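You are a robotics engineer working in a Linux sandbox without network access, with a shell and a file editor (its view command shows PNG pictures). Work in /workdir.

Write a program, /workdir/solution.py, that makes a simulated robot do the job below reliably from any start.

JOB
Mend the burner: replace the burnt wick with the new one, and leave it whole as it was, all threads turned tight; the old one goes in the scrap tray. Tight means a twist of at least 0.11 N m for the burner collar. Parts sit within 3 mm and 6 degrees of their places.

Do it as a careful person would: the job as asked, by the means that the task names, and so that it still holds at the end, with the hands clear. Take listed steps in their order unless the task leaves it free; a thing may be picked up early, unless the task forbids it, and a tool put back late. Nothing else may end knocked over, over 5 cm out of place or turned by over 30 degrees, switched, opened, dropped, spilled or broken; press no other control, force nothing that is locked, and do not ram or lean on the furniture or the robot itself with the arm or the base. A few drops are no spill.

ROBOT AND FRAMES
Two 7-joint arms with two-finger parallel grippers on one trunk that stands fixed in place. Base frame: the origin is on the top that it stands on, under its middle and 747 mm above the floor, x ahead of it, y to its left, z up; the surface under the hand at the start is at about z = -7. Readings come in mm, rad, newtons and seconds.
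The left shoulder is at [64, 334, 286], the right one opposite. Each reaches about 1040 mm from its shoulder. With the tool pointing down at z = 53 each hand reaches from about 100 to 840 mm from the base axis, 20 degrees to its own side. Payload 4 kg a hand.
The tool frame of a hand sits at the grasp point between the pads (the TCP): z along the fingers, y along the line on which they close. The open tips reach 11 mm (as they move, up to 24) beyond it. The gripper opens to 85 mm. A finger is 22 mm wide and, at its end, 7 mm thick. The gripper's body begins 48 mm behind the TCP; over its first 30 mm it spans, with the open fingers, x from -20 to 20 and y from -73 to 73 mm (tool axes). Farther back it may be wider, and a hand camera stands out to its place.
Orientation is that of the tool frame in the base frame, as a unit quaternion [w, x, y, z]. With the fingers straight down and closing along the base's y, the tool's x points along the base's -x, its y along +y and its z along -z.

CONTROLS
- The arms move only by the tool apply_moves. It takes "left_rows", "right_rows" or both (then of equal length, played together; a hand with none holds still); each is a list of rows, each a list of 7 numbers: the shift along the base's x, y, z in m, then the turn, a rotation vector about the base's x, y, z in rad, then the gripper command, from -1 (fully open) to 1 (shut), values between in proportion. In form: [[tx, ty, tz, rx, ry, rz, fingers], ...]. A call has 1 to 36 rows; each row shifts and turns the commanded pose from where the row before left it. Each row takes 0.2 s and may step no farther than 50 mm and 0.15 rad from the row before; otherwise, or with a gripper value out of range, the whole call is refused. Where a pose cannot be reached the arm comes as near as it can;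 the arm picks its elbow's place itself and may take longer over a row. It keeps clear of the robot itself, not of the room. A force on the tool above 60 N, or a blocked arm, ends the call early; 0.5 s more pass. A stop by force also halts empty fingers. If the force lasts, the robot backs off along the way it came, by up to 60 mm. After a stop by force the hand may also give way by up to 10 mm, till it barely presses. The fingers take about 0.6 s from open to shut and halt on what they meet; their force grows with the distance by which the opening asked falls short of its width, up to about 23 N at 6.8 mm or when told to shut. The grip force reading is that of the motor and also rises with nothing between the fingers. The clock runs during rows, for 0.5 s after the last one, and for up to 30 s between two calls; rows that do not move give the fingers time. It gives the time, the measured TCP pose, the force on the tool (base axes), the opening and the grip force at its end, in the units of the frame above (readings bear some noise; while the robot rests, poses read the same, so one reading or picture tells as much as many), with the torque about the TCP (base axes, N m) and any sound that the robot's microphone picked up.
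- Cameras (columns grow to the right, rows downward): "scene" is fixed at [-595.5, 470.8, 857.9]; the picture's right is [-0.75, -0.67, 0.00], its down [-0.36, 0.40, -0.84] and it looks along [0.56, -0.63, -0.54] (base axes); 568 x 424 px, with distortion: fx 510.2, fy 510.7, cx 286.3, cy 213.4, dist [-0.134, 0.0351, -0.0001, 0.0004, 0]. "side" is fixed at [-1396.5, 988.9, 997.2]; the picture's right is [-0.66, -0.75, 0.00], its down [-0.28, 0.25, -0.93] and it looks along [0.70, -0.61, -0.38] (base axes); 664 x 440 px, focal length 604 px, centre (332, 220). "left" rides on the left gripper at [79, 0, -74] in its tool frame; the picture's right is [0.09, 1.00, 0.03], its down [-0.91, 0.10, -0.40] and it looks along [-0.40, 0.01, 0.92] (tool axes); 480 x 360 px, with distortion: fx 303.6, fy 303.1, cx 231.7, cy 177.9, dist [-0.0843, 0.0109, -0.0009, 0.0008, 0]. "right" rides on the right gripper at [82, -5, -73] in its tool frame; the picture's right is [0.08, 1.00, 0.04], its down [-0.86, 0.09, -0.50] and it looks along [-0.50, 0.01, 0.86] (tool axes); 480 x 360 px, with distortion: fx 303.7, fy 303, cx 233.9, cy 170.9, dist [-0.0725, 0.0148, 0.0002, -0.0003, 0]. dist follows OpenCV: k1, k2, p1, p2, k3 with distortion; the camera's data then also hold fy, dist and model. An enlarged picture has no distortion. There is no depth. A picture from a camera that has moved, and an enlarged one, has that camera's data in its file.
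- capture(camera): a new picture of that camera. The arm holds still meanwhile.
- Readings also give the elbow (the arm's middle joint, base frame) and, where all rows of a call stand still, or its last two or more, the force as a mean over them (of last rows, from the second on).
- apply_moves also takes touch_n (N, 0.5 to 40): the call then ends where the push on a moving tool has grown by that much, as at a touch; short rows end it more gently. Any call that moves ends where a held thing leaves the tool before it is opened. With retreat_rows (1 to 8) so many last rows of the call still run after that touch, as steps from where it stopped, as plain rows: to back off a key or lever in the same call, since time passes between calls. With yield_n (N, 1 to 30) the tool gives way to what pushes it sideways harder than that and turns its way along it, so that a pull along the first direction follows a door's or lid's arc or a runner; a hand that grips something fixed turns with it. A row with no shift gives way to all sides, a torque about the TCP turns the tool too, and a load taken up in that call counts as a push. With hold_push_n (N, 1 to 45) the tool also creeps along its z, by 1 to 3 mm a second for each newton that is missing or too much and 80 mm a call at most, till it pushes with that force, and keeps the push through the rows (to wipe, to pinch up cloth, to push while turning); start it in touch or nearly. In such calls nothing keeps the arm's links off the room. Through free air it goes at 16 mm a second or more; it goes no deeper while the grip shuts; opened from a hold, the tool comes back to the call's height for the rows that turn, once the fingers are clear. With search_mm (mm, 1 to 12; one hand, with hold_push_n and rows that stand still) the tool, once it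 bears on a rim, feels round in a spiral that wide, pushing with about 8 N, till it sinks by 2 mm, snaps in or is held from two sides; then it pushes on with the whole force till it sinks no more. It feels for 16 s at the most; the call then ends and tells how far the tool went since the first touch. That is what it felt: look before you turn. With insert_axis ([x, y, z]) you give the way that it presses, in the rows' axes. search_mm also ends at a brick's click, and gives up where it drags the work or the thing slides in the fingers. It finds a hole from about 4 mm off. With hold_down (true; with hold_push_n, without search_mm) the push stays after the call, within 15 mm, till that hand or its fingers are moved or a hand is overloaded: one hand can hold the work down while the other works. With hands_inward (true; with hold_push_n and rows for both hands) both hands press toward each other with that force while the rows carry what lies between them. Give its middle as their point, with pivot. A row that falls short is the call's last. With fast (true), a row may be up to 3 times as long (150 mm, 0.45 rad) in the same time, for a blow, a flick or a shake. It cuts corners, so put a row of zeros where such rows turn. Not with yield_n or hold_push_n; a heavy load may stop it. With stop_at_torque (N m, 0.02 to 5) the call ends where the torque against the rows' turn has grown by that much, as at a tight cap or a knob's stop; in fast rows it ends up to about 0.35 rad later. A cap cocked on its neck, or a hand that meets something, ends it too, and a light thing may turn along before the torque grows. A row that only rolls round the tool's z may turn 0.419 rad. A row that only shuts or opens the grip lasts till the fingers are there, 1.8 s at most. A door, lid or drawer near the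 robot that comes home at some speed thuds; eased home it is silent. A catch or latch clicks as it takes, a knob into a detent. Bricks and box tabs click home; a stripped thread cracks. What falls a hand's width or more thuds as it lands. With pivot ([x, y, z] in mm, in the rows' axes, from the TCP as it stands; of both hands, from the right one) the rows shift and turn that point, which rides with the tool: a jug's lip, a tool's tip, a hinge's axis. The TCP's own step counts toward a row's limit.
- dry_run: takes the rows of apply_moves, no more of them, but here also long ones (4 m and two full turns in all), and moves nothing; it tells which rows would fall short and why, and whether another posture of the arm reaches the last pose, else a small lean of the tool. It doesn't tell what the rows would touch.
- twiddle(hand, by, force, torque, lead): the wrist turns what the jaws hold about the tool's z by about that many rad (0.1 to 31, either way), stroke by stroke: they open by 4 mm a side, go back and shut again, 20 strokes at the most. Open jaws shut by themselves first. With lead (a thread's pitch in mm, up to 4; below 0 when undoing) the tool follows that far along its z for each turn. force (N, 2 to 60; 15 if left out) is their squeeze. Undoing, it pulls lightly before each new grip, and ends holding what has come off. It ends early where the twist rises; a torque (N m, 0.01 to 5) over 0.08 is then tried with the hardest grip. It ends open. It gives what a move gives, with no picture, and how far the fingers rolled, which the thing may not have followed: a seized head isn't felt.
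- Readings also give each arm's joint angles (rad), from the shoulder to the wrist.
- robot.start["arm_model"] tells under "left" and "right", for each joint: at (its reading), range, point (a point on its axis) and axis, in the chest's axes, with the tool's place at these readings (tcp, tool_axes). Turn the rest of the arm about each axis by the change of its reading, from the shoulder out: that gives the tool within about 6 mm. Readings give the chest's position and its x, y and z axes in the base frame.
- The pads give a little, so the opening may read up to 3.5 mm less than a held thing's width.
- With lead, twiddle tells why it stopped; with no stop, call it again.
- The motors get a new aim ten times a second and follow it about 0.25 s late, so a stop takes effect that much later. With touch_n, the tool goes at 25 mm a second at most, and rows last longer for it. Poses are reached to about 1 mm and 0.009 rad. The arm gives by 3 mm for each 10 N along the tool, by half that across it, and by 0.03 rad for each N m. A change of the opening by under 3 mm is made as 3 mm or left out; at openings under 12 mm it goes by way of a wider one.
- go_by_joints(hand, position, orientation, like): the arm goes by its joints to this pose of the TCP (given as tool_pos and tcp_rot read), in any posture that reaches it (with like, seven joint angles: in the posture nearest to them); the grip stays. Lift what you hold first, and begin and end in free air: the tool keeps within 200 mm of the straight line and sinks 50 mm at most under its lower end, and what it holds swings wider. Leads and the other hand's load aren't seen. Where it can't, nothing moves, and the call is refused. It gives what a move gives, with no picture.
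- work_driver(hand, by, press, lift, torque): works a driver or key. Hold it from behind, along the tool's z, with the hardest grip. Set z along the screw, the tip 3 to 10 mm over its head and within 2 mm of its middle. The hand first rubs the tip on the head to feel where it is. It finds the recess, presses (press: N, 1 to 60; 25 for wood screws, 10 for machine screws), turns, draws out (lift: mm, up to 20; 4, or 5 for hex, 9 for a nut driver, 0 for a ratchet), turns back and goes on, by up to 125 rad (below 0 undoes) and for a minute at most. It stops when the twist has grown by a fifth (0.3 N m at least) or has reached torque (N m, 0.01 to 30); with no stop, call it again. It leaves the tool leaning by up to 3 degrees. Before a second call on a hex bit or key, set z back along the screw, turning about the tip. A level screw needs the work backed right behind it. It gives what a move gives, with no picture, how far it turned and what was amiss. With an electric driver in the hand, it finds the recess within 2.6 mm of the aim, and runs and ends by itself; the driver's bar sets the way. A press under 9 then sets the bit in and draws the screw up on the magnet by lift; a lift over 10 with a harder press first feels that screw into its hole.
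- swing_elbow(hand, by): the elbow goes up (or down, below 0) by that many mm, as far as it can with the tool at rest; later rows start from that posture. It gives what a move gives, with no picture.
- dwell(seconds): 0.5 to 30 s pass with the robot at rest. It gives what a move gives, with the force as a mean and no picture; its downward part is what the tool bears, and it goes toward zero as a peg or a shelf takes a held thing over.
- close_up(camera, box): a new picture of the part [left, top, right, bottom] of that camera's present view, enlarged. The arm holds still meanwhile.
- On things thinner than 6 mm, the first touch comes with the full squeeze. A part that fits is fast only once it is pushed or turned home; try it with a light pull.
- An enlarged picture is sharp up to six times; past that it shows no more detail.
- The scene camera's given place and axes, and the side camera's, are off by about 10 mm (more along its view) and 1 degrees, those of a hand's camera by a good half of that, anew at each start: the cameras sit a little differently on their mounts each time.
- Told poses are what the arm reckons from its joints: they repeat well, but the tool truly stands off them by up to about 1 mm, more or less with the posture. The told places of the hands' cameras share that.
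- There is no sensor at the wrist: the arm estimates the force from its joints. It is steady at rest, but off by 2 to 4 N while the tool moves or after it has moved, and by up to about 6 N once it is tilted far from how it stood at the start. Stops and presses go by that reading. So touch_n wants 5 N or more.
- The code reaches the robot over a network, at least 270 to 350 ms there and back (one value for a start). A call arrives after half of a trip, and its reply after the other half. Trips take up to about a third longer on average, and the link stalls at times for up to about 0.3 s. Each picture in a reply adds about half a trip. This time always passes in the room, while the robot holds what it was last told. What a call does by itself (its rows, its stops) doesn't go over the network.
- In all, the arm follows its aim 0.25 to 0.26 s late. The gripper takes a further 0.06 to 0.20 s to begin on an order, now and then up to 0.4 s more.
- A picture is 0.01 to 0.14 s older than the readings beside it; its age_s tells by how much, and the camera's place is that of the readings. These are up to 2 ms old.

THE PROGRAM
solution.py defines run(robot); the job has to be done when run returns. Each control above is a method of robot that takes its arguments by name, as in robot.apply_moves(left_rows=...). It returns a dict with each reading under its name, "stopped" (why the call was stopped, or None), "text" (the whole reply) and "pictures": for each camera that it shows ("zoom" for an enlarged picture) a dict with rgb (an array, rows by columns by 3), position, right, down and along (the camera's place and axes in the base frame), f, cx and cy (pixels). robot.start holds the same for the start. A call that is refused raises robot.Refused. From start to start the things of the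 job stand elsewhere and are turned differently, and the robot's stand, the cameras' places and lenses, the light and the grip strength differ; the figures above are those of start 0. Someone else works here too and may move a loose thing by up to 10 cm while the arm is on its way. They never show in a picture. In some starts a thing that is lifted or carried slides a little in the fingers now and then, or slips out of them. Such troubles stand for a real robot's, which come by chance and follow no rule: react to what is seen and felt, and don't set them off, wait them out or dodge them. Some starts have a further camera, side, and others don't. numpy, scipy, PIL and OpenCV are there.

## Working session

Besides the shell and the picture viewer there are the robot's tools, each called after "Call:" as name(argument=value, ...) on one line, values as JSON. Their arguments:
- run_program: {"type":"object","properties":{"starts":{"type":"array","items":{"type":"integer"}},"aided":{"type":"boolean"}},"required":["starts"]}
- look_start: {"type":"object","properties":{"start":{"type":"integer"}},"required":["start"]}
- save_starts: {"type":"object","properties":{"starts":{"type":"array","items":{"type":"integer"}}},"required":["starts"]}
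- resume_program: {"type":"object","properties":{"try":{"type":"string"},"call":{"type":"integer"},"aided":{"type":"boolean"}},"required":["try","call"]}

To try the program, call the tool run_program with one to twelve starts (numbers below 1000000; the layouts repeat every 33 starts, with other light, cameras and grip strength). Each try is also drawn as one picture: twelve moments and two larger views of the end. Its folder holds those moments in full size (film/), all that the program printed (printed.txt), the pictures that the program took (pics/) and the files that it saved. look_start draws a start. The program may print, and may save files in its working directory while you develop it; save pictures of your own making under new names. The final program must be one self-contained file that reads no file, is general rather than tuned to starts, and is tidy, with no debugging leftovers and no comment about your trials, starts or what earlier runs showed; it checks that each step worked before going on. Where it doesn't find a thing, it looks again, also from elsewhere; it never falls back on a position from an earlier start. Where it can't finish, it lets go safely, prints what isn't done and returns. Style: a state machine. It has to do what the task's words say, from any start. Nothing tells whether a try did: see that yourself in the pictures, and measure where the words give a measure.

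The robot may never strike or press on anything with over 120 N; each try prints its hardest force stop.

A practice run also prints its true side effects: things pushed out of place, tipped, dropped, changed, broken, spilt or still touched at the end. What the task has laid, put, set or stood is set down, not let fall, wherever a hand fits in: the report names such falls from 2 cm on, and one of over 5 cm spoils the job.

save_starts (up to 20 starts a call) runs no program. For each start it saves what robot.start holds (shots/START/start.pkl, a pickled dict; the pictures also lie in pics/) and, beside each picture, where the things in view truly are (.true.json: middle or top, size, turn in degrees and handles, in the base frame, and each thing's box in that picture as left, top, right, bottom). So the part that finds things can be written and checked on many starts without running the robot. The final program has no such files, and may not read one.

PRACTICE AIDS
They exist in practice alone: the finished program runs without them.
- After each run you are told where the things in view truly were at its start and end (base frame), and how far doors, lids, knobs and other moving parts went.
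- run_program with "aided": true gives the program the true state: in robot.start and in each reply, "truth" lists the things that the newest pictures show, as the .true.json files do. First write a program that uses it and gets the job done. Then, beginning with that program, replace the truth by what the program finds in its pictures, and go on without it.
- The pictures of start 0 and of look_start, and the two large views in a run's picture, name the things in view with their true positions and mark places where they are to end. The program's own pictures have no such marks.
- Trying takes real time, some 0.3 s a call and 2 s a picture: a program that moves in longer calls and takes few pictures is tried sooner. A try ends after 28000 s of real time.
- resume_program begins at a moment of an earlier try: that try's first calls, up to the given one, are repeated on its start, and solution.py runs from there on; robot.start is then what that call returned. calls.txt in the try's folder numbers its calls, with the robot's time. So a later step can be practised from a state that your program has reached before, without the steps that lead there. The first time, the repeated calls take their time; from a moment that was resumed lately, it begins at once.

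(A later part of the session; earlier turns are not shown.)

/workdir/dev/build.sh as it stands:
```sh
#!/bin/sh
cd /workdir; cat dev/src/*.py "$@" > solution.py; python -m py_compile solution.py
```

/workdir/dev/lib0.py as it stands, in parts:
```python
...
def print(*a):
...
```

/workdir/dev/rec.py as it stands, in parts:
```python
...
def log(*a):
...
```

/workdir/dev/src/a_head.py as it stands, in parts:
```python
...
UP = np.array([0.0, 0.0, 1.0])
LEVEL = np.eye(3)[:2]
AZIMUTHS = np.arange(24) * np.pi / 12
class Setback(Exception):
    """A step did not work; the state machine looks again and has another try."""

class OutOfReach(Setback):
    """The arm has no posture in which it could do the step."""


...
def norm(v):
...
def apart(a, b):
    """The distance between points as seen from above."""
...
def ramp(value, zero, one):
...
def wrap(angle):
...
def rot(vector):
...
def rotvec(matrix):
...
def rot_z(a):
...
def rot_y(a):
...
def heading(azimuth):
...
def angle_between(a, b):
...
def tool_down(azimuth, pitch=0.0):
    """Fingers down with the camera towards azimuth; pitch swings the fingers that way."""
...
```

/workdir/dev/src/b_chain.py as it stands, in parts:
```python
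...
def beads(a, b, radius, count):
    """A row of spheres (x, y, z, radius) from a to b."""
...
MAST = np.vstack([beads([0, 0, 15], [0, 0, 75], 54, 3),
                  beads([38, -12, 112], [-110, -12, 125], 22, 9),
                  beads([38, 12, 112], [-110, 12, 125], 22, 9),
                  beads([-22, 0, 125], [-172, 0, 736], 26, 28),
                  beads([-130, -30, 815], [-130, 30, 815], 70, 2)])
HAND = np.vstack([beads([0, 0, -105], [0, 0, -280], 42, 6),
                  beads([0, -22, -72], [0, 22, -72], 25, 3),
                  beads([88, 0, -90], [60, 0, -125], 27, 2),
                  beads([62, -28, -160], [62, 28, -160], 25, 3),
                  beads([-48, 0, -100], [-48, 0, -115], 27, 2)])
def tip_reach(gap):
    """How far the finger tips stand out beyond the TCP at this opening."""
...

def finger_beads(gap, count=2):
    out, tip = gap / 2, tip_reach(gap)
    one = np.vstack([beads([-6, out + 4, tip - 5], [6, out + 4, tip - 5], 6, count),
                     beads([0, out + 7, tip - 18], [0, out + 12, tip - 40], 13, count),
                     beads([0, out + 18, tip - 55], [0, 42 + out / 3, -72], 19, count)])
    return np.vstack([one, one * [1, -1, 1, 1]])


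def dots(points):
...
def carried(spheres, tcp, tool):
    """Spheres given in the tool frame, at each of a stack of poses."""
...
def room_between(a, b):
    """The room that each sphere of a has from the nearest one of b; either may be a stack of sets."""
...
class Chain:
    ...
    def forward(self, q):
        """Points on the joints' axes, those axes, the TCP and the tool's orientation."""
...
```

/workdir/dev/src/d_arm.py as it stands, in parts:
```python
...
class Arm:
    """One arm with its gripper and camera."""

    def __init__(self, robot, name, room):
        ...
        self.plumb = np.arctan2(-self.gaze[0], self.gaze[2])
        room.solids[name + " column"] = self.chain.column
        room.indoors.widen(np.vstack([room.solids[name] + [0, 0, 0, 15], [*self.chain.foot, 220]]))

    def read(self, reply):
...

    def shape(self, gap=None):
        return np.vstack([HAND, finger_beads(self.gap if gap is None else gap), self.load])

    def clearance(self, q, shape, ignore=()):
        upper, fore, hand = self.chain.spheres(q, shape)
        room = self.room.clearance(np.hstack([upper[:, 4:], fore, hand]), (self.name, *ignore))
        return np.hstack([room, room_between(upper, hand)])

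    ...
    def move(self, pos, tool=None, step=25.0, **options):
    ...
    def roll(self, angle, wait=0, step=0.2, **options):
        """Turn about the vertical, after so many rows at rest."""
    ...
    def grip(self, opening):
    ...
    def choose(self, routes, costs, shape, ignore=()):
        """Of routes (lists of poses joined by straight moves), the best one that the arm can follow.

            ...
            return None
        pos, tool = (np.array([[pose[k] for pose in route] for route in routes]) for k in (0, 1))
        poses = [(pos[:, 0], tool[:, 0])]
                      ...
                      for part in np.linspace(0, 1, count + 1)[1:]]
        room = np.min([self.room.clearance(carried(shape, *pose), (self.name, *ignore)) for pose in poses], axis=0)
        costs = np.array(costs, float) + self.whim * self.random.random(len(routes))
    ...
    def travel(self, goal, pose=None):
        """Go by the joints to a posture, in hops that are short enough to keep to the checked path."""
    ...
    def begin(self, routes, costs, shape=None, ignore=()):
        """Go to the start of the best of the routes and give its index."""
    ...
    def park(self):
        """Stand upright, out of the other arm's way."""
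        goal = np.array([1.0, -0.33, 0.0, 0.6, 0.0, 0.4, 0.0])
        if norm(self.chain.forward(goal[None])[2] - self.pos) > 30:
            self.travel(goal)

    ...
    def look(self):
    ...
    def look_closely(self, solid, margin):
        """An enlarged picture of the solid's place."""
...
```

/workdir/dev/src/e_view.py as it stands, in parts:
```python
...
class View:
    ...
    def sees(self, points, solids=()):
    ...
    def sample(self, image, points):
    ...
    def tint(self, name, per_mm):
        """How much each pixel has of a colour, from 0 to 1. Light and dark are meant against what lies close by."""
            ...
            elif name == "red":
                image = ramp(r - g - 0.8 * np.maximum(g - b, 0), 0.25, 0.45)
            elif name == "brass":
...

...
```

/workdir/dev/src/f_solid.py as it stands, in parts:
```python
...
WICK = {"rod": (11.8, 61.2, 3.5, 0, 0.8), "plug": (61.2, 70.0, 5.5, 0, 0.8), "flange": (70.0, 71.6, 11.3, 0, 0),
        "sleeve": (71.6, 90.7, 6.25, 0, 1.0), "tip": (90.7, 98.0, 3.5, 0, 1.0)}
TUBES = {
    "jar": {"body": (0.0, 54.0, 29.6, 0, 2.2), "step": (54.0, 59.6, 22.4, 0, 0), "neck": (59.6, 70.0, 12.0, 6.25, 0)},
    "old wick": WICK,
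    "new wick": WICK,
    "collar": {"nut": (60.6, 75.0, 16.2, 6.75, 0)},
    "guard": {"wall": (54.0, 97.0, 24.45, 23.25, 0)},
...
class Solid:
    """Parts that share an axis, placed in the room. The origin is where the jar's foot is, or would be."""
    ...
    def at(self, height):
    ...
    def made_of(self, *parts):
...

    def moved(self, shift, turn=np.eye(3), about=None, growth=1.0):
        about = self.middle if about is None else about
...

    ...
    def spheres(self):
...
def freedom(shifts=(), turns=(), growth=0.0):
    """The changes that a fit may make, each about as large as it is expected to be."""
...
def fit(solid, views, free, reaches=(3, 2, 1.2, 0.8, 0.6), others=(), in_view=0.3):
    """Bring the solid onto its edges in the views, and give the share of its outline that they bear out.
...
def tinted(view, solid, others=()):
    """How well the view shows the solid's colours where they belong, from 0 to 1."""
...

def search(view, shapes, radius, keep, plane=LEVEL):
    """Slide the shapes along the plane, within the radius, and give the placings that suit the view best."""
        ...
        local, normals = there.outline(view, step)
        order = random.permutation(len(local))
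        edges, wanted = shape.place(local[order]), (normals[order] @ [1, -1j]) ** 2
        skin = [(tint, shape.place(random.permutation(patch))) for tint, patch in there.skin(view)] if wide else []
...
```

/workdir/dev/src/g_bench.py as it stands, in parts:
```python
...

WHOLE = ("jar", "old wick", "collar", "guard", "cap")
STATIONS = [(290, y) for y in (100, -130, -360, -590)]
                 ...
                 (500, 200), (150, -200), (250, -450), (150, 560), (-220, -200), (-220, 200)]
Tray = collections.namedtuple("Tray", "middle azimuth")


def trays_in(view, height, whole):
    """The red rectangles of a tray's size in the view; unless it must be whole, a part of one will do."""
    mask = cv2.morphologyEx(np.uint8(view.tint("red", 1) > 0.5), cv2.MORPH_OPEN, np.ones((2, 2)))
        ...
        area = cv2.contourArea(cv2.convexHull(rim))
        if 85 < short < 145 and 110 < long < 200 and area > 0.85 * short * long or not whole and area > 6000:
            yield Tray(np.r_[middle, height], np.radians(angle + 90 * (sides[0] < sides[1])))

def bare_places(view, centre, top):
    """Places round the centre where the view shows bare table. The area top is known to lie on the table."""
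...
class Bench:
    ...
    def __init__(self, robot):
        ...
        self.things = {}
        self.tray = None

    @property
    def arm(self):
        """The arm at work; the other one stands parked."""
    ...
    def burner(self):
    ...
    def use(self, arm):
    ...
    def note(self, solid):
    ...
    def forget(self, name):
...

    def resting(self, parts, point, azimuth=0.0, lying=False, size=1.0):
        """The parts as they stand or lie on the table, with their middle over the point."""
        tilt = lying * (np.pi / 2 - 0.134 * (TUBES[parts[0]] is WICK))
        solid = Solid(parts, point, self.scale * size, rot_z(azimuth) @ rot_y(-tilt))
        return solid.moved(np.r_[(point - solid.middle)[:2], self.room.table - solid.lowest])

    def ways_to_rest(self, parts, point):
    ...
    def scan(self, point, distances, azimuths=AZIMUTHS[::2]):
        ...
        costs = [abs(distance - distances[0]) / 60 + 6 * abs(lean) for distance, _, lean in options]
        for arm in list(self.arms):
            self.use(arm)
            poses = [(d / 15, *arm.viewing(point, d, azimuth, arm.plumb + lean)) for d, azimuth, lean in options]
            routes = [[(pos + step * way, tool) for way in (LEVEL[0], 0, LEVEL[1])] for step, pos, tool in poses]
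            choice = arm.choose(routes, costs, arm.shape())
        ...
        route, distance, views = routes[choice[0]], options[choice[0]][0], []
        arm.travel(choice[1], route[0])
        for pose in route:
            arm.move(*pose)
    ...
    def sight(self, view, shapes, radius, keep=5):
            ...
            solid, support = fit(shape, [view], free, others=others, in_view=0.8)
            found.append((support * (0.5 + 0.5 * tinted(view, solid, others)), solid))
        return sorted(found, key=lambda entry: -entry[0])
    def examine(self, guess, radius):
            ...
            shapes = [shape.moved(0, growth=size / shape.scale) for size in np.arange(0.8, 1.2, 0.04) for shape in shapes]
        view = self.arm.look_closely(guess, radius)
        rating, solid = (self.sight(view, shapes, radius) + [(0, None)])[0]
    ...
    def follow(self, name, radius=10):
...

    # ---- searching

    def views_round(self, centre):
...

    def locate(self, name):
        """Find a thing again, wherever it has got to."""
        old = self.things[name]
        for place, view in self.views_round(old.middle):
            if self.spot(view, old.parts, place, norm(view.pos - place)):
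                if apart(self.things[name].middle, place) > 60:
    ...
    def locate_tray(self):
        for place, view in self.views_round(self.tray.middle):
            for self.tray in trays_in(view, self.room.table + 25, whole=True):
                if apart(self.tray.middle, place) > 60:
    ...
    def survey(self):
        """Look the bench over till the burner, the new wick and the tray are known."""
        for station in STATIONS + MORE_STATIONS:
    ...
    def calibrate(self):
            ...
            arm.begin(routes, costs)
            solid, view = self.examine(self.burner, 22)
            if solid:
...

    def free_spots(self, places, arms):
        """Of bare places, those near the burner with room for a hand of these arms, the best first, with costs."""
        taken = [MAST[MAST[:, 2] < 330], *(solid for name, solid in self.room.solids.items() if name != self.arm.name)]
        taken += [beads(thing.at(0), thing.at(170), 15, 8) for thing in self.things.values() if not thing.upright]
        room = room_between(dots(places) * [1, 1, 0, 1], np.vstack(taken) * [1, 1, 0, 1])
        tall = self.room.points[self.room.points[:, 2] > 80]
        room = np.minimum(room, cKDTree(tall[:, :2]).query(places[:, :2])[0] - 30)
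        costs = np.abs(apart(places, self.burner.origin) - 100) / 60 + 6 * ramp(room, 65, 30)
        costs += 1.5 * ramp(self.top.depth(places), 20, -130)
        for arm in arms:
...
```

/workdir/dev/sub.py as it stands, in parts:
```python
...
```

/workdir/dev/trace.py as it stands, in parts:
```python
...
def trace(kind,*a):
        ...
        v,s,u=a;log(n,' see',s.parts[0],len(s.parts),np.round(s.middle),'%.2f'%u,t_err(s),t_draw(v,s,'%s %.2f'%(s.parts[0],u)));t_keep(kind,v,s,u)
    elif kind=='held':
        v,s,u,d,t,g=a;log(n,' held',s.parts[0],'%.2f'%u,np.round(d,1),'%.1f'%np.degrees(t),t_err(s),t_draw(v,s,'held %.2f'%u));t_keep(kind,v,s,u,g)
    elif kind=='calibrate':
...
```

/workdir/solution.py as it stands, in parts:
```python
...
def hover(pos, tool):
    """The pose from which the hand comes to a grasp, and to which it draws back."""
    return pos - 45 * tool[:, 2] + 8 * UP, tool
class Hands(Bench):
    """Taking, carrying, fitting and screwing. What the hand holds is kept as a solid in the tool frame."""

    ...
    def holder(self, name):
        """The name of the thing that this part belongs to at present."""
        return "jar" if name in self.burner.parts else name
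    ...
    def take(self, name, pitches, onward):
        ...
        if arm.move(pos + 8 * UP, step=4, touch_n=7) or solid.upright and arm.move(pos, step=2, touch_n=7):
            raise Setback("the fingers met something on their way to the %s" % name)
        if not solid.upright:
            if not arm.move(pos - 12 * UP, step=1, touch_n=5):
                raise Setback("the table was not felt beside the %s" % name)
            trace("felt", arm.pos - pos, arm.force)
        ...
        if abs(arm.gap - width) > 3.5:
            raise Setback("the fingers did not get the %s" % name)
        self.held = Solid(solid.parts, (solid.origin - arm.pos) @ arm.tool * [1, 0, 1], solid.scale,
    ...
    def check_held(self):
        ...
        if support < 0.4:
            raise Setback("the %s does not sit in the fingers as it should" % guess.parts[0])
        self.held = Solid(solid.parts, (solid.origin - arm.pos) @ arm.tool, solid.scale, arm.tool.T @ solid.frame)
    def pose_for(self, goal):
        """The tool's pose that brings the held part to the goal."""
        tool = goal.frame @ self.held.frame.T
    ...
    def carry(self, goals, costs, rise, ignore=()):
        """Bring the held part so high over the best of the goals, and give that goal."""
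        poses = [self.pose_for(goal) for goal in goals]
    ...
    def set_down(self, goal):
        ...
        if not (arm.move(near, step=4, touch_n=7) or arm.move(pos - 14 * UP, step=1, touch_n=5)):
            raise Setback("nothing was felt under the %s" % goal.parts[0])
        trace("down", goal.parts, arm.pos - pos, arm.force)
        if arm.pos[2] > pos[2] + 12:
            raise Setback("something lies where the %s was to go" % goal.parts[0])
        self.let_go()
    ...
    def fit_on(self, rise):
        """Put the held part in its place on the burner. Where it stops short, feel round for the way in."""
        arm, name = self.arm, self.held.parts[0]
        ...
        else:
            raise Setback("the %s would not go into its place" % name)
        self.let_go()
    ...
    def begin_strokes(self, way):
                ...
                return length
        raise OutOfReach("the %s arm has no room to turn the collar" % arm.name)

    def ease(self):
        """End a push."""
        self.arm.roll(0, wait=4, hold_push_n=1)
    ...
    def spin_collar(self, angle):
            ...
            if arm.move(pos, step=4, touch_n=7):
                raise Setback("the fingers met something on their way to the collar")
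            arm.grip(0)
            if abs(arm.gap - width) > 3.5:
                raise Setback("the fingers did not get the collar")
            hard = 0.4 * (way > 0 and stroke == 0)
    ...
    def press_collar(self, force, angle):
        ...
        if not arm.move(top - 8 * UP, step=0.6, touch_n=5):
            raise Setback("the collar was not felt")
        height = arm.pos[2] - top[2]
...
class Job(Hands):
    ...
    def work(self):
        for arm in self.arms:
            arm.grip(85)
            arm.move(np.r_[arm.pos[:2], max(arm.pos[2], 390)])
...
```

View /workdir/pics/m1.png

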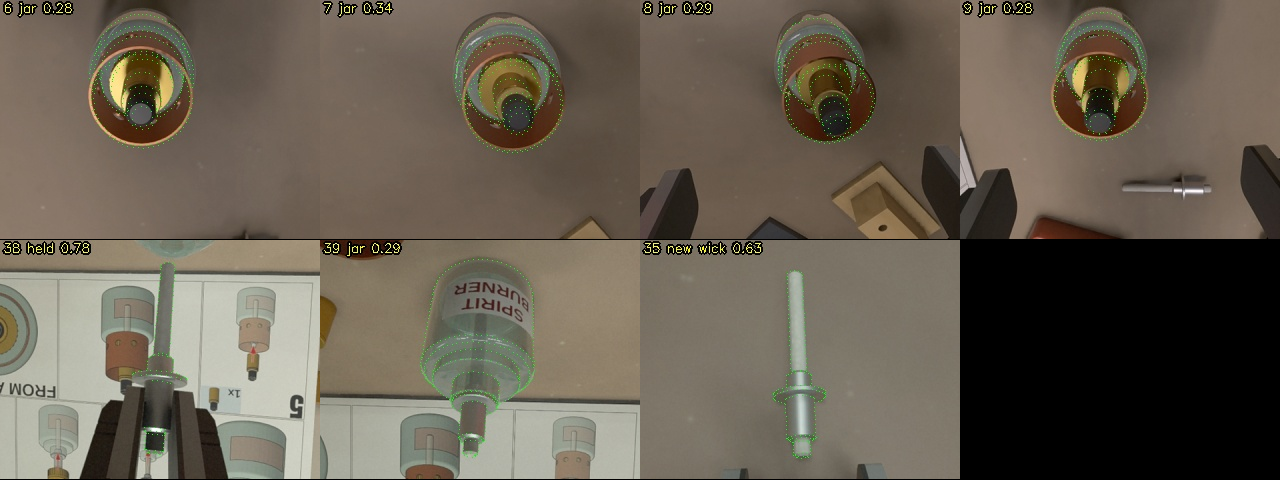

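```bash
cd /workdir && cat > /tmp/e.py <<'E'
exec(open('/workdir/dev/sub.py').read())
# ---- arm
sub('d','''    """One arm with its gripper and camera."""
''','''    """One arm with its gripper and camera. It plans on the other arm standing parked."""

    PARKED = np.array([1.0, -0.33, 0.0, 0.6, 0.0, 0.4, 0.0])
''')
sub('d','''        room.solids[name + " column"] = self.chain.column
''','''        self.own = (name, name + " parked")
        room.solids[name + " column"] = self.chain.column
        room.solids[name + " parked"] = np.hstack(self.chain.spheres(self.PARKED[None], self.shape()))[0]
''')
sub('d','np.hstack([upper[:, 4:], fore, hand]), (self.name, *ignore))','np.hstack([upper[:, 4:], fore, hand]), (*self.own, *ignore))')
sub('d','''        pos, tool = (np.array([[pose''','''        ignore = ("left", "right", *self.own, *ignore)
        pos, tool = (np.array([[pose''')
sub('d','carried(shape, *pose), (self.name, *ignore))','carried(shape, *pose), ignore)')
sub('d','''        goal = np.array([1.0, -0.33, 0.0, 0.6, 0.0, 0.4, 0.0])
        if norm(self.chain.forward(goal[None])[2] - self.pos) > 30:
            self.travel(goal)''','''        if norm(self.chain.forward(self.PARKED[None])[2] - self.pos) > 30:
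            self.travel(self.PARKED)''')
sub('d','''    def shape(self, gap=None):
        return np.vstack([HAND, finger_beads(self.gap if gap is None else gap), self.load])''','''    def shape(self):
        return np.vstack([HAND, finger_beads(self.gap), self.load])''')
sub('b','def finger_beads(gap, count=2):','def finger_beads(gap):')
sub('b',', 6, count)',', 6, 2)');sub('b',', 13, count)',', 13, 2)');sub('b',', 19, count)',', 19, 2)')
sub('e','''                image = ramp(r - g - 0.8 * np.maximum(g - b, 0), 0.25, 0.45)''','''                image = ramp(r - g - 0.8 * np.maximum(g - b, 0), 0.25, 0.45)''')
# ---- bench
sub('g','''        self.tray = None

''','''        self.tray = None
        self.bare = np.zeros((0, 3))

''')
sub('g','''    def resting(self, parts, point, azimuth=0.0, lying=False, size=1.0):
        """The parts as they stand or lie on the table, with their middle over the point."""
        tilt = lying * (np.pi / 2 - 0.134 * (TUBES[parts[0]] is WICK))
        solid = Solid(parts, point, self.scale * size, rot_z(azimuth) @ rot_y(-tilt))
        return solid.moved(np.r_[(point - solid.middle)[:2], self.room.table - solid.lowest])
''','''    def resting(self, parts, point, azimuth=0.0, lying=False):
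        """The parts as they stand or lie on the table or in the tray, with their middle over the point."""
        tilt = lying * (np.pi / 2 - 0.134 * (TUBES[parts[0]] is WICK))
        solid = Solid(parts, point, self.scale, rot_z(azimuth) @ rot_y(-tilt))
        floor = self.room.table + (3 if self.tray and self.tray.depth(point) > 0 else 0)
        return solid.moved(np.r_[(point - solid.middle)[:2], floor - solid.lowest])
''')
sub('g','''Tray = collections.namedtuple("Tray", "middle azimuth")
''','''

class Tray(collections.namedtuple("Tray", "middle azimuth length width")):
    def depth(self, points):
        """How far inside the rim the points lie."""
        local = np.abs((points - self.middle) @ rot_z(self.azimuth))
        return np.minimum(self.length / 2 - local[..., 0], self.width / 2 - local[..., 1])
''')
sub('g','(sides[0] < sides[1])))','(sides[0] < sides[1])), long, short)')
sub('g','''def trays_in(view, height, whole):
    """The red rectangles of a tray's size in the view; unless it must be whole, a part of one will do."""''','''def trays_in(view, height):
    """The red rectangles of a tray's size in the view, taking their rim to be at this height."""''')
sub('g',' or not whole and area > 6000','')
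sub('g',', whole=True','',0)
sub('g','''        for arm in list(self.arms):
            self.use(arm)
''','''        for arm in self.arms:
''')
sub('g','''        arm.travel(choice[1], route[0])
''','''        self.use(arm)
        arm.travel(choice[1], route[0])
''')
sub('g','found.append((support * (0.5 + 0.5 * tinted(view, solid, others)), solid))','''if all(apart(solid.middle, other.middle) > 15 or solid.lowest > self.room.table + 8 for other in others):
                found.append((support * (1 - (0.5 if radius > 50 else 0.25) * (1 - tinted(view, solid, others))), solid))''')
sub('g','look_closely(guess, radius)','look_closely(guess, 3 + radius / 2)')
sub('g','self.examine(self.burner, 22)','self.examine(self.burner, 42)')
sub('g','''    def locate(self, name):
        """Find a thing again, wherever it has got to."""
        old = self.things[name]
        for place, view in self.views_round(old.middle):
            if self.spot(view, old.parts, place, norm(view.pos - place)):''','''    def locate(self, name, *other_makes):
        """Find a thing again, wherever it has got to. It may by now be made of other parts."""
        old = self.things[name]
        for place, view in self.views_round(old.middle):
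            if any(self.spot(view, parts, place, norm(view.pos - place)) for parts in (old.parts, *other_makes)):''')
sub('g','''    def free_spots(self, places, arms):
        """Of bare places, those near the burner with room for a hand of these arms, the best first, with costs."""
        taken = [MAST[MAST[:, 2] < 330], *(solid for name, solid in self.room.solids.items() if name != self.arm.name)]
        taken += [beads(thing.at(0), thing.at(170), 15, 8) for thing in self.things.values() if not thing.upright]
        room = room_between(dots(places) * [1, 1, 0, 1], np.vstack(taken) * [1, 1, 0, 1])
        tall = self.room.points[self.room.points[:, 2] > 80]
        room = np.minimum(room, cKDTree(tall[:, :2]).query(places[:, :2])[0] - 30)
        costs = np.abs(apart(places, self.burner.origin) - 100) / 60 + 6 * ramp(room, 65, 30)
''','''    def look_for_room(self):
        view = self.scan(self.burner.origin, (480, 420, 540))
        self.bare = bare_places(view, self.burner.origin, self.top)

    def free_spots(self, arms, radius):
        """Bare places near the burner that these arms reach, with room for a part. The best come first, with costs."""
        places = self.bare
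        taken = [MAST, *(solid for name, solid in self.room.solids.items() if name != self.arm.name)]
        taken += [beads(thing.at(0), thing.at(170), 15, 8) for name, thing in self.things.items()
                  if not thing.upright and name != "old wick"]
        taken = np.vstack(taken)
        room = room_between(dots(places) * [1, 1, 0, 1], taken[taken[:, 2] < 330] * [1, 1, 0, 1])
        for lowest, more in ((0, 15), (80, -30)):
            points = self.room.points[self.room.points[:, 2] > lowest]
            room = np.minimum(room, cKDTree(points[:, :2]).query(places[:, :2])[0] + more)
        costs = np.abs(apart(places, self.burner.origin) - 100) / 60 + 6 * ramp(room - radius, 40, 5)
''')
s=open('dev/src/g_bench.py').read()
s=s.replace('''    # ---- searching
''','''    def on_burner(self, name, view):
        """The part as it sits or hangs on the burner in this view, or None if it is not there."""
        rest, seated = [self.burner.without(name)], self.burner.made_of(name)
        leans = [np.eye(3)] + [rot(lean * heading(a)) for lean in (0.12, 0.26, 0.42) for a in AZIMUTHS[::3]]
        shapes = [seated.moved(height * UP, lean) for height in (0, 4, 9, 16, 24, 34) for lean in leans]
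        free = freedom(2 * np.eye(3), 0.04 * LEVEL)
        solid, support = fit(seated, [view], free, (1.2, 0.8, 0.6), rest)
        for shape in [seated.moved(3 * UP)] + search(view, shapes, 12, 6, others=rest):
            rival = fit(shape, [view], free, others=rest)
            if rival[1] > support + 0.08:
                solid, support = rival
        trace("on", view, solid, support, solid.middle - seated.middle, angle_between(solid.axis, UP), seated)
        return solid if support > 0.5 else None

    # ---- searching
''')
open('dev/src/g_bench.py','w').write(s)
sub('f','keep, plane=LEVEL):','keep, plane=LEVEL, others=()):')
sub('f','''        order = random.permutation(len(local))
''','''        order = random.permutation(np.flatnonzero(view.sees(there.place(local), others) | wide))
        if len(order) < 8:
            continue
''')
sub('f','''    def moved(self''','''    def without(self, name):
        return self.made_of(*(part for part in self.parts if part != name))

    def moved(self''')
E
python /tmp/e.py
cat > dev/src/h_hands.py <<'E'


# ---------------------------------------------------------------- handling the parts

# How far down each part the finger tips may go, and how wide it is there.
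GRIPS = {"jar": (20.0, 59.2), "old wick": (74.0, 12.5), "new wick": (74.0, 12.5), "collar": (63.5, 33.0),
         "guard": (76.0, 50.0), "cap": (106.0, 13.3)}
SLANTS = (-0.72, -0.6, -0.85, -0.48, -1.0)
ACROSS = (-1.45, 1.45, -1.15, 1.15, -1.8, 1.8)
NUDGES = [np.zeros(3)] + [1.2 * heading(a) for a in AZIMUTHS[::4]] + [2.4 * heading(a) for a in AZIMUTHS[1::2]]


def hover(pos, tool):
    """The pose from which the hand comes to a grasp, and to which it draws back."""
    return pos - 45 * tool[:, 2] + 8 * UP, tool


class Hands(Bench):
    """Taking, carrying, fitting and screwing. What the hand holds is kept as a solid in the tool frame."""

    def __init__(self, robot):
        super().__init__(robot)
        self.held = None
        self.handled = None

    def holder(self, name):
        """The name of the thing that this part belongs to at present."""
        return "jar" if name in self.burner.parts else name

    def part(self, name):
        return self.things[name] if name in self.things else self.burner.made_of(name)

    def width(self, name):
        return GRIPS[name][1] * self.scale

    def open_shape(self, name):
        return np.vstack([HAND, finger_beads(self.width(name) + 20)])

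    def rise_for(self, solid):
        """How far a part has to rise to pass over the burner."""
        return max(self.burner.at(70 if solid.tubes == WICK else 98)[2] + 14 - solid.lowest, 5)

    # ---- taking

    def grasp(self, solid, azimuth, pitch):
        """The tool's pose for a grasp; the angles are meant in the solid's own frame."""
        name, tool = solid.parts[0], solid.frame @ tool_down(azimuth, pitch)
        depth = np.sign(pitch) * (5 if solid.upright else 9)
        tip = solid.at(GRIPS[name][0]) + solid.frame @ (11 * abs(np.sin(pitch)) * UP + depth * heading(azimuth))
        tip[2] = max(tip[2], self.room.table + 1.5 + 11 * abs(tool[2, 0]))
        return tip - tip_reach(self.width(name)) * tool[:, 2], tool

    def grasps(self, solid, pitches, onward):
        """The angles, routes and costs of the ways to grasp a solid and then shift it onward."""
        if solid.upright:
            options = list(itertools.product(AZIMUTHS, pitches))
        else:
            options = [(np.pi * (pitch > 0), pitch) for pitch in pitches]
        poses = [self.grasp(solid, *option) for option in options]
        routes = [[hover(pos, tool), (pos, tool)] + [(pos + shift, tool) for shift in onward] for pos, tool in poses]
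        return options, routes, [0.5 * pitches.index(pitch) for _, pitch in options]

    def seize(self, name, pitches, onward):
        """Close the fingers on a part, in a posture from which the arm can make the onward shifts."""
        arm, width, self.handled = self.arm, self.width(name), name
        options, routes, costs = self.grasps(self.part(name), pitches, onward)
        arm.grip(width + 20)
        option = options[arm.begin(routes, costs, ignore=[name, "jar"] if self.part(name).lowest > 15 else [name])]
        self.follow(self.holder(name))
        solid = self.part(name)
        pos, tool = self.grasp(solid, *option)
        arm.move(*hover(pos, tool))
        if arm.move(pos + 8 * UP, step=4, touch_n=7) or solid.upright and arm.move(pos, step=2, touch_n=7):
            raise Setback("the fingers met something on their way to the %s" % name)
        if not solid.upright and solid.radius < 20:
            if not arm.move(pos - 18 * UP, step=1, touch_n=5):
                raise Setback("the table was not felt beside the %s" % name)
            trace("felt", arm.pos - pos, arm.force)
            arm.shift(UP * (pos[2] - self.room.table + tool[2, 2] * tip_reach(arm.gap) - 11 * abs(tool[2, 0])))
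        arm.grip(width - 9 if width > 22 else 0)
        trace("grip", name, arm.gap - width)
        if abs(arm.gap - width) > 3.5:
            raise Setback("the fingers did not get the %s" % name)
        self.hold(Solid(solid.parts, solid.origin, solid.scale, solid.frame @ rot_z(option[0] - np.pi * (option[1] > 0))))
        if self.holder(name) != name:
            self.note(self.burner.without(name))
        self.forget(name)

    def take(self, name, pitches=(0,)):
        """Pick a part up. If it is on the burner, make sure that the jar does not come along."""
        arm, fitted, rise = self.arm, self.holder(name) != name, self.rise_for(self.part(name))
        self.seize(name, pitches, [rise * UP])
        start = arm.aim
        if fitted:
            arm.move(start + 7 * UP, step=2)
            if self.jar_is_lifted(7):
                arm.move(start - 3 * UP, step=1, touch_n=5)
                self.leave_on_burner()
                raise Stuck("the %s does not come off the jar" % name)
        arm.move(start + rise * UP, step=4)
        self.check_held()

    def jar_is_lifted(self, height):
        view, jar = self.arm.look_closely(self.burner, 8), self.burner.made_of("jar")
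        standing, lifted = (fit(jar.moved(up * UP), [view], freedom(0.2 * LEVEL), (1.5, 1, 0.7),
                                [self.in_hand()])[1] for up in (0, height))
        trace("lifted?", "%.2f %.2f" % (standing, lifted))
        return lifted > standing + 0.05

    # ---- carrying

    def hold(self, solid):
        arm = self.arm
        self.held = Solid(solid.parts, (solid.origin - arm.pos) @ arm.tool, solid.scale, arm.tool.T @ solid.frame)
        arm.load = self.held.spheres()

    def in_hand(self):
        arm, held = self.arm, self.held
        return Solid(held.parts, arm.pos + arm.tool @ held.origin, held.scale, arm.tool @ held.frame)

    def check_held(self):
        """See how the part sits in the fingers; it may have slid or turned between them."""
        arm, guess = self.arm, self.in_hand()
        view = arm.look_closely(guess, 8)
        x, y, z = arm.tool.T
        shapes = [guess.moved(0, rot(turn * y), arm.pos + 16 * z) for turn in np.linspace(-0.4, 0.4, 11)]
        free = freedom([2 * x, 0.5 * y, 2 * z], [0.04 * y])
        solid, support = fit(guess, [view], free)
        for shape in search(view, shapes, 14, 4, np.array([x, z])):
            rival = fit(shape, [view], free)
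            if rival[1] > support + 0.05:
                solid, support = rival
        trace("held", view, solid, support, (solid.middle - guess.middle) @ arm.tool, rotvec(solid.frame @ guess.frame.T) @ y, guess)
        if support < 0.4:
            raise Setback("the %s does not sit in the fingers as it should" % guess.parts[0])
        self.hold(solid)

    def pose_for(self, goal):
        """The tool's pose that brings the held part to the goal."""
        tool = goal.frame @ self.held.frame.T
        return goal.origin - tool @ self.held.origin, tool

    def carry(self, goals, costs, rise, ignore=()):
        """Bring the held part so high over the best of the goals, and give that goal."""
        arm, poses = self.arm, [self.pose_for(goal) for goal in goals]
        routes = [[(pos + rise * UP, tool), (pos, tool), hover(pos, tool)] for pos, tool in poses]
        costs = [cost + 0.5 * norm(rotvec(tool @ arm.tool.T)) for cost, (_, tool) in zip(costs, poses)]
        goal = goals[arm.begin(routes, costs, self.open_shape(self.handled), ignore)]
        self.check_held()
        pos, tool = self.pose_for(goal)
        arm.move(pos + rise * UP, tool)
        return goal

    # ---- putting down

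    def lose_hold(self):
        self.note(self.in_hand())
        self.held, self.arm.load = None, np.zeros((0, 4))

    def draw_back(self):
        arm = self.arm
        arm.grip(self.width(self.handled) + 20)
        arm.shift(4 * UP)
        arm.move(hover(arm.aim, arm.aim_tool)[0], step=12)

    def leave_on_burner(self):
        self.lose_hold()
        self.forget(self.handled)
        self.note(self.burner.made_of(*self.burner.parts, self.handled))
        self.draw_back()

    def set_down(self, goal):
        """Lower the held part till it bears on what is under the goal, let go of it and see that it stays."""
        arm, pos = self.arm, self.pose_for(goal)[0]
        near = np.r_[pos[:2], min(pos[2] + 10, arm.aim[2])]
        if not (arm.move(near, step=4, touch_n=7) or arm.move(pos - 14 * UP, step=1, touch_n=5)):
            raise Setback("nothing was felt under the %s" % self.handled)
        trace("down", goal.parts, arm.pos - pos, arm.force)
        if arm.pos[2] > pos[2] + 14:
            raise Setback("something lies where the %s was to go" % self.handled)
        self.lose_hold()
        self.note(goal)
        self.draw_back()
        return self.follow(self.handled)

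    def set_aside(self, arms=None):
        """Put the held part on a free spot of the table that these arms reach. A wick is laid, the rest is stood."""
        lying = self.held.tubes == WICK
        options = list(itertools.product(self.free_spots(arms or [self.arm], 40 if lying else 25), AZIMUTHS[::2]))
        if not options:
            raise Setback("there is no free spot for the %s" % self.handled)
        goals = [self.resting([self.handled], place, azimuth, lying) for (place, _), azimuth in options]
        self.set_down(self.carry(goals, [cost for (_, cost), _ in options], self.rise_for(goals[0])))

    def fit_on(self):
        """Put the held part in its place on the burner. Where it stops short, feel round for the way in."""
        arm, name = self.arm, self.handled
        goals = [Solid([name], self.burner.origin, self.scale, rot_z(azimuth)) for azimuth in AZIMUTHS]
        goal = self.carry(goals, np.zeros(len(goals)), self.rise_for(goals[0]), ignore=["jar"])
        self.check_burner_stayed()
        pos = self.pose_for(goal)[0]
        for nudge in NUDGES:
            arm.move(np.r_[(pos + nudge)[:2], arm.aim[2]])
            arm.move(pos + nudge - 5 * UP, step=1, touch_n=5)
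            trace("fit", name, nudge, arm.pos - pos, arm.force)
            if arm.pos[2] < pos[2] + (5 if name == "collar" else 2):
                self.leave_on_burner()
                return
            arm.shift(4 * UP)
            self.check_held()
            pos = self.pose_for(goal)[0]
        raise Setback("the %s would not go into its place" % name)

    def check_burner_stayed(self):
        view = self.arm.look_closely(self.burner, 8)
        seen, support = fit(self.burner, [view], freedom(3 * LEVEL), others=[self.in_hand()], in_view=0.1)
        trace("examine", view, seen, support)
        if support < 0.33 or apart(seen.middle, self.burner.middle) > 4:
            raise Setback("the burner is not where it was")

    def is_seated(self, name):
        """See from above the burner whether the part sits in its place, and note where it is if it does not."""
        rest = self.burner.without(name)
        solid = self.on_burner(name, self.arm.look_closely(rest.made_of(name).moved(8 * UP), 14))
        off = solid and solid.middle - rest.made_of(name).middle
        if solid and norm(off[:2]) < 2.5 and -2.5 < off[2] < (5.5 if name == "collar" else 2.5) and solid.axis[2] > 0.997:
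            self.forget(name)
            self.note(rest.made_of(*rest.parts, name))
            return True
        self.note(rest)
        self.note(solid or self.things.get(name, rest.made_of(name)))
        return False

    # ---- the collar's thread

    def plan_strokes(self, arm, burner, way):
        """The longest stroke on the collar that the arm has good room for, its first posture and pose; or None."""
        pos, plans = self.grasp(burner.made_of("collar"), 0.0, 0.0)[0], []
        for length in (4.7, 3.6, 2.4, 1.6, 1.0):
            routes = [[hover(pos, tool_down(a))] + [(pos, tool_down(a + way * length * k / 2)) for k in range(3)]
                      + [hover(pos, tool_down(a + way * length))] for a in AZIMUTHS]
            choice = arm.choose(routes, np.zeros(len(routes)), self.open_shape("collar"), ["jar"])
            if choice:
                plans.append((choice[2] + 4 / length, length, choice[1], routes[choice[0]][0]))
        return min(plans, key=lambda plan: plan[0], default=None)

    def ease(self):
        """End a push."""
        self.arm.roll(0, wait=4, hold_push_n=1)
        self.arm.aim = np.r_[self.arm.aim[:2], self.arm.pos[2]]

    def spin_collar(self, angle):
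        """Turn the collar by its sides, stroke by stroke, pressing the jar on the table so that it stays."""
        arm, way, width, self.handled = self.arm, np.sign(angle), self.width("collar"), "collar"
        plan = self.plan_strokes(arm, self.burner, way)
        if plan is None:
            raise OutOfReach("the %s arm has no room to turn the collar" % arm.name)
        arm.grip(width + 16)
        arm.travel(*plan[2:])
        count = int(np.ceil(abs(angle) / plan[1]))
        for stroke in range(count):
            if stroke:
                arm.grip(width + 16)
                arm.roll(-angle / count)
            self.follow("jar")
            pos = self.grasp(self.part("collar"), 0.0, 0.0)[0] + 2 * UP
            arm.move(np.r_[pos[:2], arm.aim[2]])
            if arm.move(pos, step=4, touch_n=7):
                raise Setback("the fingers met something on their way to the collar")
            arm.grip(0)
            if abs(arm.gap - width) > 3.5:
                raise Setback("the fingers did not get the collar")
            hard = 0.4 * (way > 0 and stroke == 0)
            if hard:
                arm.roll(hard, wait=3, hold_push_n=12)
            arm.roll(angle / count - hard, wait=3, hold_push_n=6)
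            self.ease()
            trace("stroke", arm)
        self.draw_back()

    def press_collar(self, force, angle):
        """Press the finger tips on the collar's top and turn. Gives how much too high they met it."""
        arm, gap, self.handled = self.arm, 12.5 * self.scale + 4, "collar"
        top = self.burner.at(75) + tip_reach(gap) * UP
        arm.grip(gap + 12)
        arm.begin([[hover(top, tool_down(a)), (top, tool_down(a)), (top, tool_down(a + angle)),
                    hover(top, tool_down(a + angle))] for a in AZIMUTHS], np.zeros(len(AZIMUTHS)), ignore=["jar"])
        self.follow("jar")
        top = self.burner.at(75) + tip_reach(gap) * UP
        arm.move(top + 8 * UP, step=8)
        arm.grip(gap)
        if not arm.move(top - 8 * UP, step=0.6, touch_n=5):
            raise Setback("the collar was not felt")
        height = arm.pos[2] - top[2]
        trace("top", height, arm.force)
        if force:
            arm.roll(angle, wait=8, step=0.1, hold_push_n=force)
            trace("stroke", arm)
            self.ease()
        arm.shift(6 * UP, step=3)
        self.draw_back()
        return height
E
cat > dev/src/i_job.py <<'E'


# ---------------------------------------------------------------- the job

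class Job(Hands):
    """The state machine. Each state is a method that does its step, checks it and gives the next state."""

    TRIES = 7

    def __init__(self, robot):
        super().__init__(robot)
        self.fitter = self.arm
        self.drawn = np.zeros(3)

    def run(self):
        state, setbacks, upset = self.make_room, collections.Counter(), False
        while state:
            try:
                if upset:
                    self.recover()
                trace("state", self, state.__name__)
                state, upset = state(), False
            except (Setback, self.arm.robot.Refused) as setback:
                trace("SETBACK", state.__name__, str(setback)[:90])
                setbacks[state.__name__] += 1
                upset = True
                if setbacks[state.__name__] == self.TRIES:
                    self.give_up(state, setback)
                    return
            for arm in self.arms:
                arm.whim = upset * min(setbacks[state and state.__name__] - 1, 3)
        print("The burner is mended and the burnt wick lies in the scrap tray.")

    # ---- states

    def make_room(self):
        for arm in self.arms:
            arm.grip(85)
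            arm.move(np.r_[arm.aim[:2], max(arm.aim[2], 390)])
        self.arms[1].park()
        return self.look_round

    def look_round(self):
        self.survey()
        return self.measure

    def measure(self):
        self.work_with(min(self.arms, key=lambda arm: abs(apart(arm.chain.foot, self.burner.origin) - 470)))
        self.locate_tray()
        self.locate("new wick")
        self.look_for_room()
        return self.choose_arm

    def choose_arm(self):
        self.get_at_burner()
        return self.take_cap_off

    def take_cap_off(self):
        self.remove("cap")
        return self.take_guard_off

    def take_guard_off(self):
        self.remove("guard")
        return self.unscrew_collar

    def unscrew_collar(self):
        self.work_with(self.fitter)
        self.spin_collar(14)
        return self.take_collar_off

    def take_collar_off(self):
        try:
            self.remove("collar")
        except Stuck:
            self.press_collar(30, 0.8)
            self.spin_collar(9)
            raise
        return self.scrap_old_wick

    def scrap_old_wick(self):
        wick = self.part("old wick")
        if wick.upright or self.tray.depth(np.array([wick.at(wick.foot), wick.at(wick.top)])).min() < 0:
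            self.fetch("old wick")
            try:
                self.lay_in_tray()
            except OutOfReach:
                self.set_aside(self.arms)
                self.fetch("old wick", self.arms[1])
                self.lay_in_tray()
        return self.put_new_wick_in

    def put_new_wick_in(self):
        self.install("new wick")
        return self.put_collar_on

    def put_collar_on(self):
        self.install("collar")
        return self.run_collar_down

    def run_collar_down(self):
        self.work_with(self.fitter)
        self.spin_collar(-14)
        self.is_seated("collar")
        return self.tighten_collar

    def tighten_collar(self):
        self.work_with(self.fitter)
        self.press_collar(25, -1.0)
        self.is_seated("collar")
        self.press_collar(0, 0)
        return self.put_guard_on

    def put_guard_on(self):
        self.install("guard")
        return self.put_cap_on

    def put_cap_on(self):
        self.install("cap")
        return self.put_burner_back

    def put_burner_back(self):
        if norm(self.drawn) > 5:
            self.slide_burner(-self.drawn)
        return self.clear_hands

    def clear_hands(self):
        self.arm.park()

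    # ---- steps that states share

    def work_with(self, arm):
        self.use(arm)
        if not arm.calibrated:
            arm.grip(85)
            self.calibrate()

    def get_at_burner(self):
        """Settle which arm works on the burner. If neither can, slide the burner to where one can."""
        plans = [(self.plan_strokes(arm, self.burner, 1), arm) for arm in self.arms]
        plans = [(plan[0] - 1.5 * arm.calibrated, arm) for plan, arm in plans if plan]
        trace("arms", [(round(cost, 1), arm.name) for cost, arm in plans])
        if plans:
            self.fitter = min(plans, key=lambda plan: plan[0])[1]
            return
        for distance, azimuth, arm in itertools.product((25, 40, 60, 85, 115), AZIMUTHS, self.arms):
            shift, beyond = distance * heading(azimuth), self.burner.origin + max(distance, 85) * heading(azimuth)
            if (280 < apart(self.burner.origin + shift, arm.chain.foot) < 690 and (apart(self.bare, beyond) < 6).any()
                    and self.plan_strokes(arm, self.burner.moved(shift), 1)):
                self.fitter = arm
                self.slide_burner(shift)
                return
        raise OutOfReach("neither arm can get at the burner")

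    def slide_burner(self, shift):
        self.work_with(self.fitter)
        self.seize("jar", (1.05, 1.2, 0.9), [4 * UP, shift + 4 * UP])
        goal = self.in_hand().moved(shift)
        self.arm.shift(4 * UP, step=2)
        start = self.arm.aim
        try:
            if self.arm.shift(shift, step=3, touch_n=8):
                raise Setback("the burner met something")
        finally:
            self.drawn += (self.arm.aim - start) * [1, 1, 0]
        self.set_down(goal)

    def remove(self, name):
        if self.part(name).lowest > self.room.table + 20:
            self.work_with(self.fitter)
            self.take(name)
            self.set_aside()

    def fetch(self, name, arm=None):
        """Pick a part up so that it can be stood and laid. If it lies badly for that, move it first."""
        arm, solid = arm or self.fitter, self.part(name)
        pitches = (0,) if solid.upright and solid.tubes != WICK else SLANTS
        self.work_with(arm)
        try:
            self.take(name, pitches)
        except OutOfReach:
            if name not in self.things:
                raise
            self.bring_within_reach(name, arm, pitches)
            self.work_with(arm)
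            self.take(name, pitches)

    def bring_within_reach(self, name, arm, pitches):
        lying, shape = not self.things[name].upright, self.open_shape(name)
        any_way = ACROSS + SLANTS if lying else (0, 0.35, -0.35, 0.7, -0.7)
        routes, costs = self.grasps(self.things[name], any_way, [80 * UP])[1:]
        carrier = next((a for a in self.arms if a.choose(routes, costs, shape, [name])), None)
        if carrier is None:
            raise OutOfReach("neither arm can get at the %s" % name)
        goals, routes, costs = [], [], []
        for (place, cost), azimuth in itertools.product(self.free_spots({arm, carrier}, 40), AZIMUTHS[::2]):
            goals.append(self.resting([name], place, azimuth, lying))
            routes.append(self.grasps(goals[-1], pitches[:1], [80 * UP])[1][0])
            costs.append(cost)
        choice = arm.choose(routes, costs, shape, [name])
        if choice is None:
            raise OutOfReach("there is no better place for the %s" % name)
        self.work_with(carrier)
        self.locate(name)
        self.work_with(carrier)
        self.take(name, any_way)
        turns = np.linspace(-0.3, 0.3, 5) if lying else wrap(AZIMUTHS)
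        self.set_down(self.carry([goals[choice[0]].moved(0, rot_z(turn)) for turn in turns], 5 * lying * np.abs(turns), 80))

    def lay_in_tray(self):
        goals = [self.resting(["old wick"], self.tray.middle, azimuth, lying=True) for azimuth in AZIMUTHS]
        goal = self.carry(goals, 1.5 * np.abs(np.sin(AZIMUTHS - self.tray.azimuth)), 60)
        self.check_tray_under(goal, self.arm.look(), [self.in_hand()])
        view = self.set_down(goal)
        self.check_tray_under(self.things["old wick"], view, [self.things["old wick"]])

    def check_tray_under(self, wick, view, others):
        points = wick.place(np.array([[0, side, z] for side in (-22, -14, 14, 22) for z in range(12, 99, 5)]))
        points = points[view.sees(points, others)]
        red = view.sample(view.tint("red", 1), points).sum() / max(len(points), 20)
        trace("red", red * 100, len(points))
        if red < 0.85:
            raise Setback("the tray is not under the old wick")

    def install(self, name):
        if name not in self.burner.parts:
            self.fetch(name)
            self.fit_on()
            self.follow("jar")
            if not self.is_seated(name):
                raise Setback("the %s does not sit in its place" % name)

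    # ---- setbacks

    def come_clear(self):
        """Lift the hand off the work, with the part if it still has one."""
        arm = self.arm
        if self.held and (self.handled == "jar" or abs(arm.gap - self.width(self.handled)) > 4):
            if self.handled == "jar":
                arm.shift(-6 * UP, step=1, touch_n=5)
            self.lose_hold()
        if self.held:
            arm.shift(self.rise_for(self.in_hand()) * UP, step=5)
        elif self.handled and arm.aim[2] < self.room.table + 150:
            self.draw_back()
        if not self.held:
            arm.grip(85)

    def recover(self):
        """Get the hand free, and find the things again that the failed step had to do with."""
        self.come_clear()
        if not self.tray or "jar" not in self.things:
            return
        name = self.handled if self.handled != "jar" else None
        rest = self.burner.without(name).parts
        self.locate("jar", *({rest, (*rest, name)} - {self.burner.parts} if name and not self.held else ()))
        if not self.fitter.calibrated:
            return
        if name and not self.held:
            self.look_at_burner()
            if not self.is_seated(name) and not self.hangs_on_burner:
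                self.locate(name)
        if name == "old wick":
            self.locate_tray()
        self.look_for_room()
        if self.held:
            self.set_aside()
        self.get_at_burner()

    def look_at_burner(self):
        self.work_with(self.fitter)
        options = list(itertools.product(AZIMUTHS, (0, -0.3, 0.3, -0.6, 0.6)))
        routes = [[(self.burner.at(90) - 90 * tool_down(*option)[:, 2], tool_down(*option))] for option in options]
        self.arm.begin(routes, [5 * abs(pitch) for _, pitch in options])

    def give_up(self, state, why):
        try:
            self.come_clear()
            if self.held:
                self.set_aside()
            self.arm.park()
        except (Setback, self.arm.robot.Refused):
            pass
        print("Not done: %s, and all that follows (%s)." % (state.__name__.replace("_", " "), why))


def run(robot):
    Job(robot).run()
E
cat > /tmp/e.py <<'E'
exec(open('/workdir/dev/sub.py').read())
sub('a','''class OutOfReach(''','''class Stuck(Setback):
    """A part does not come off."""


class OutOfReach(''')
sub('h','''        self.note(solid or self.things.get''','''        self.hangs_on_burner = solid is not None
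        self.note(solid or self.things.get''')
sub('h','ignore=[name, "jar"] if self.part(name).lowest > 15 else [name])]','ignore=[name] + ["jar"] * bool(apart(self.part(name).middle, self.burner.origin) < 25))]')
sub('dev/trace.py',"""    elif kind=='held':
        v,s,u,d,t,g=a;log(n,' held',""","""    elif kind in('held','on'):
        v,s,u,d,t,g=a;log(n,'',kind,""")
sub('dev/trace.py',"'held %.2f'%u","kind+' %.2f'%u")
sub('i','TRIES = 7','TRIES = 4')
E
python /tmp/e.py; dev/build.sh dev/rec.py dev/trace.py
```

```text
(no output)
```

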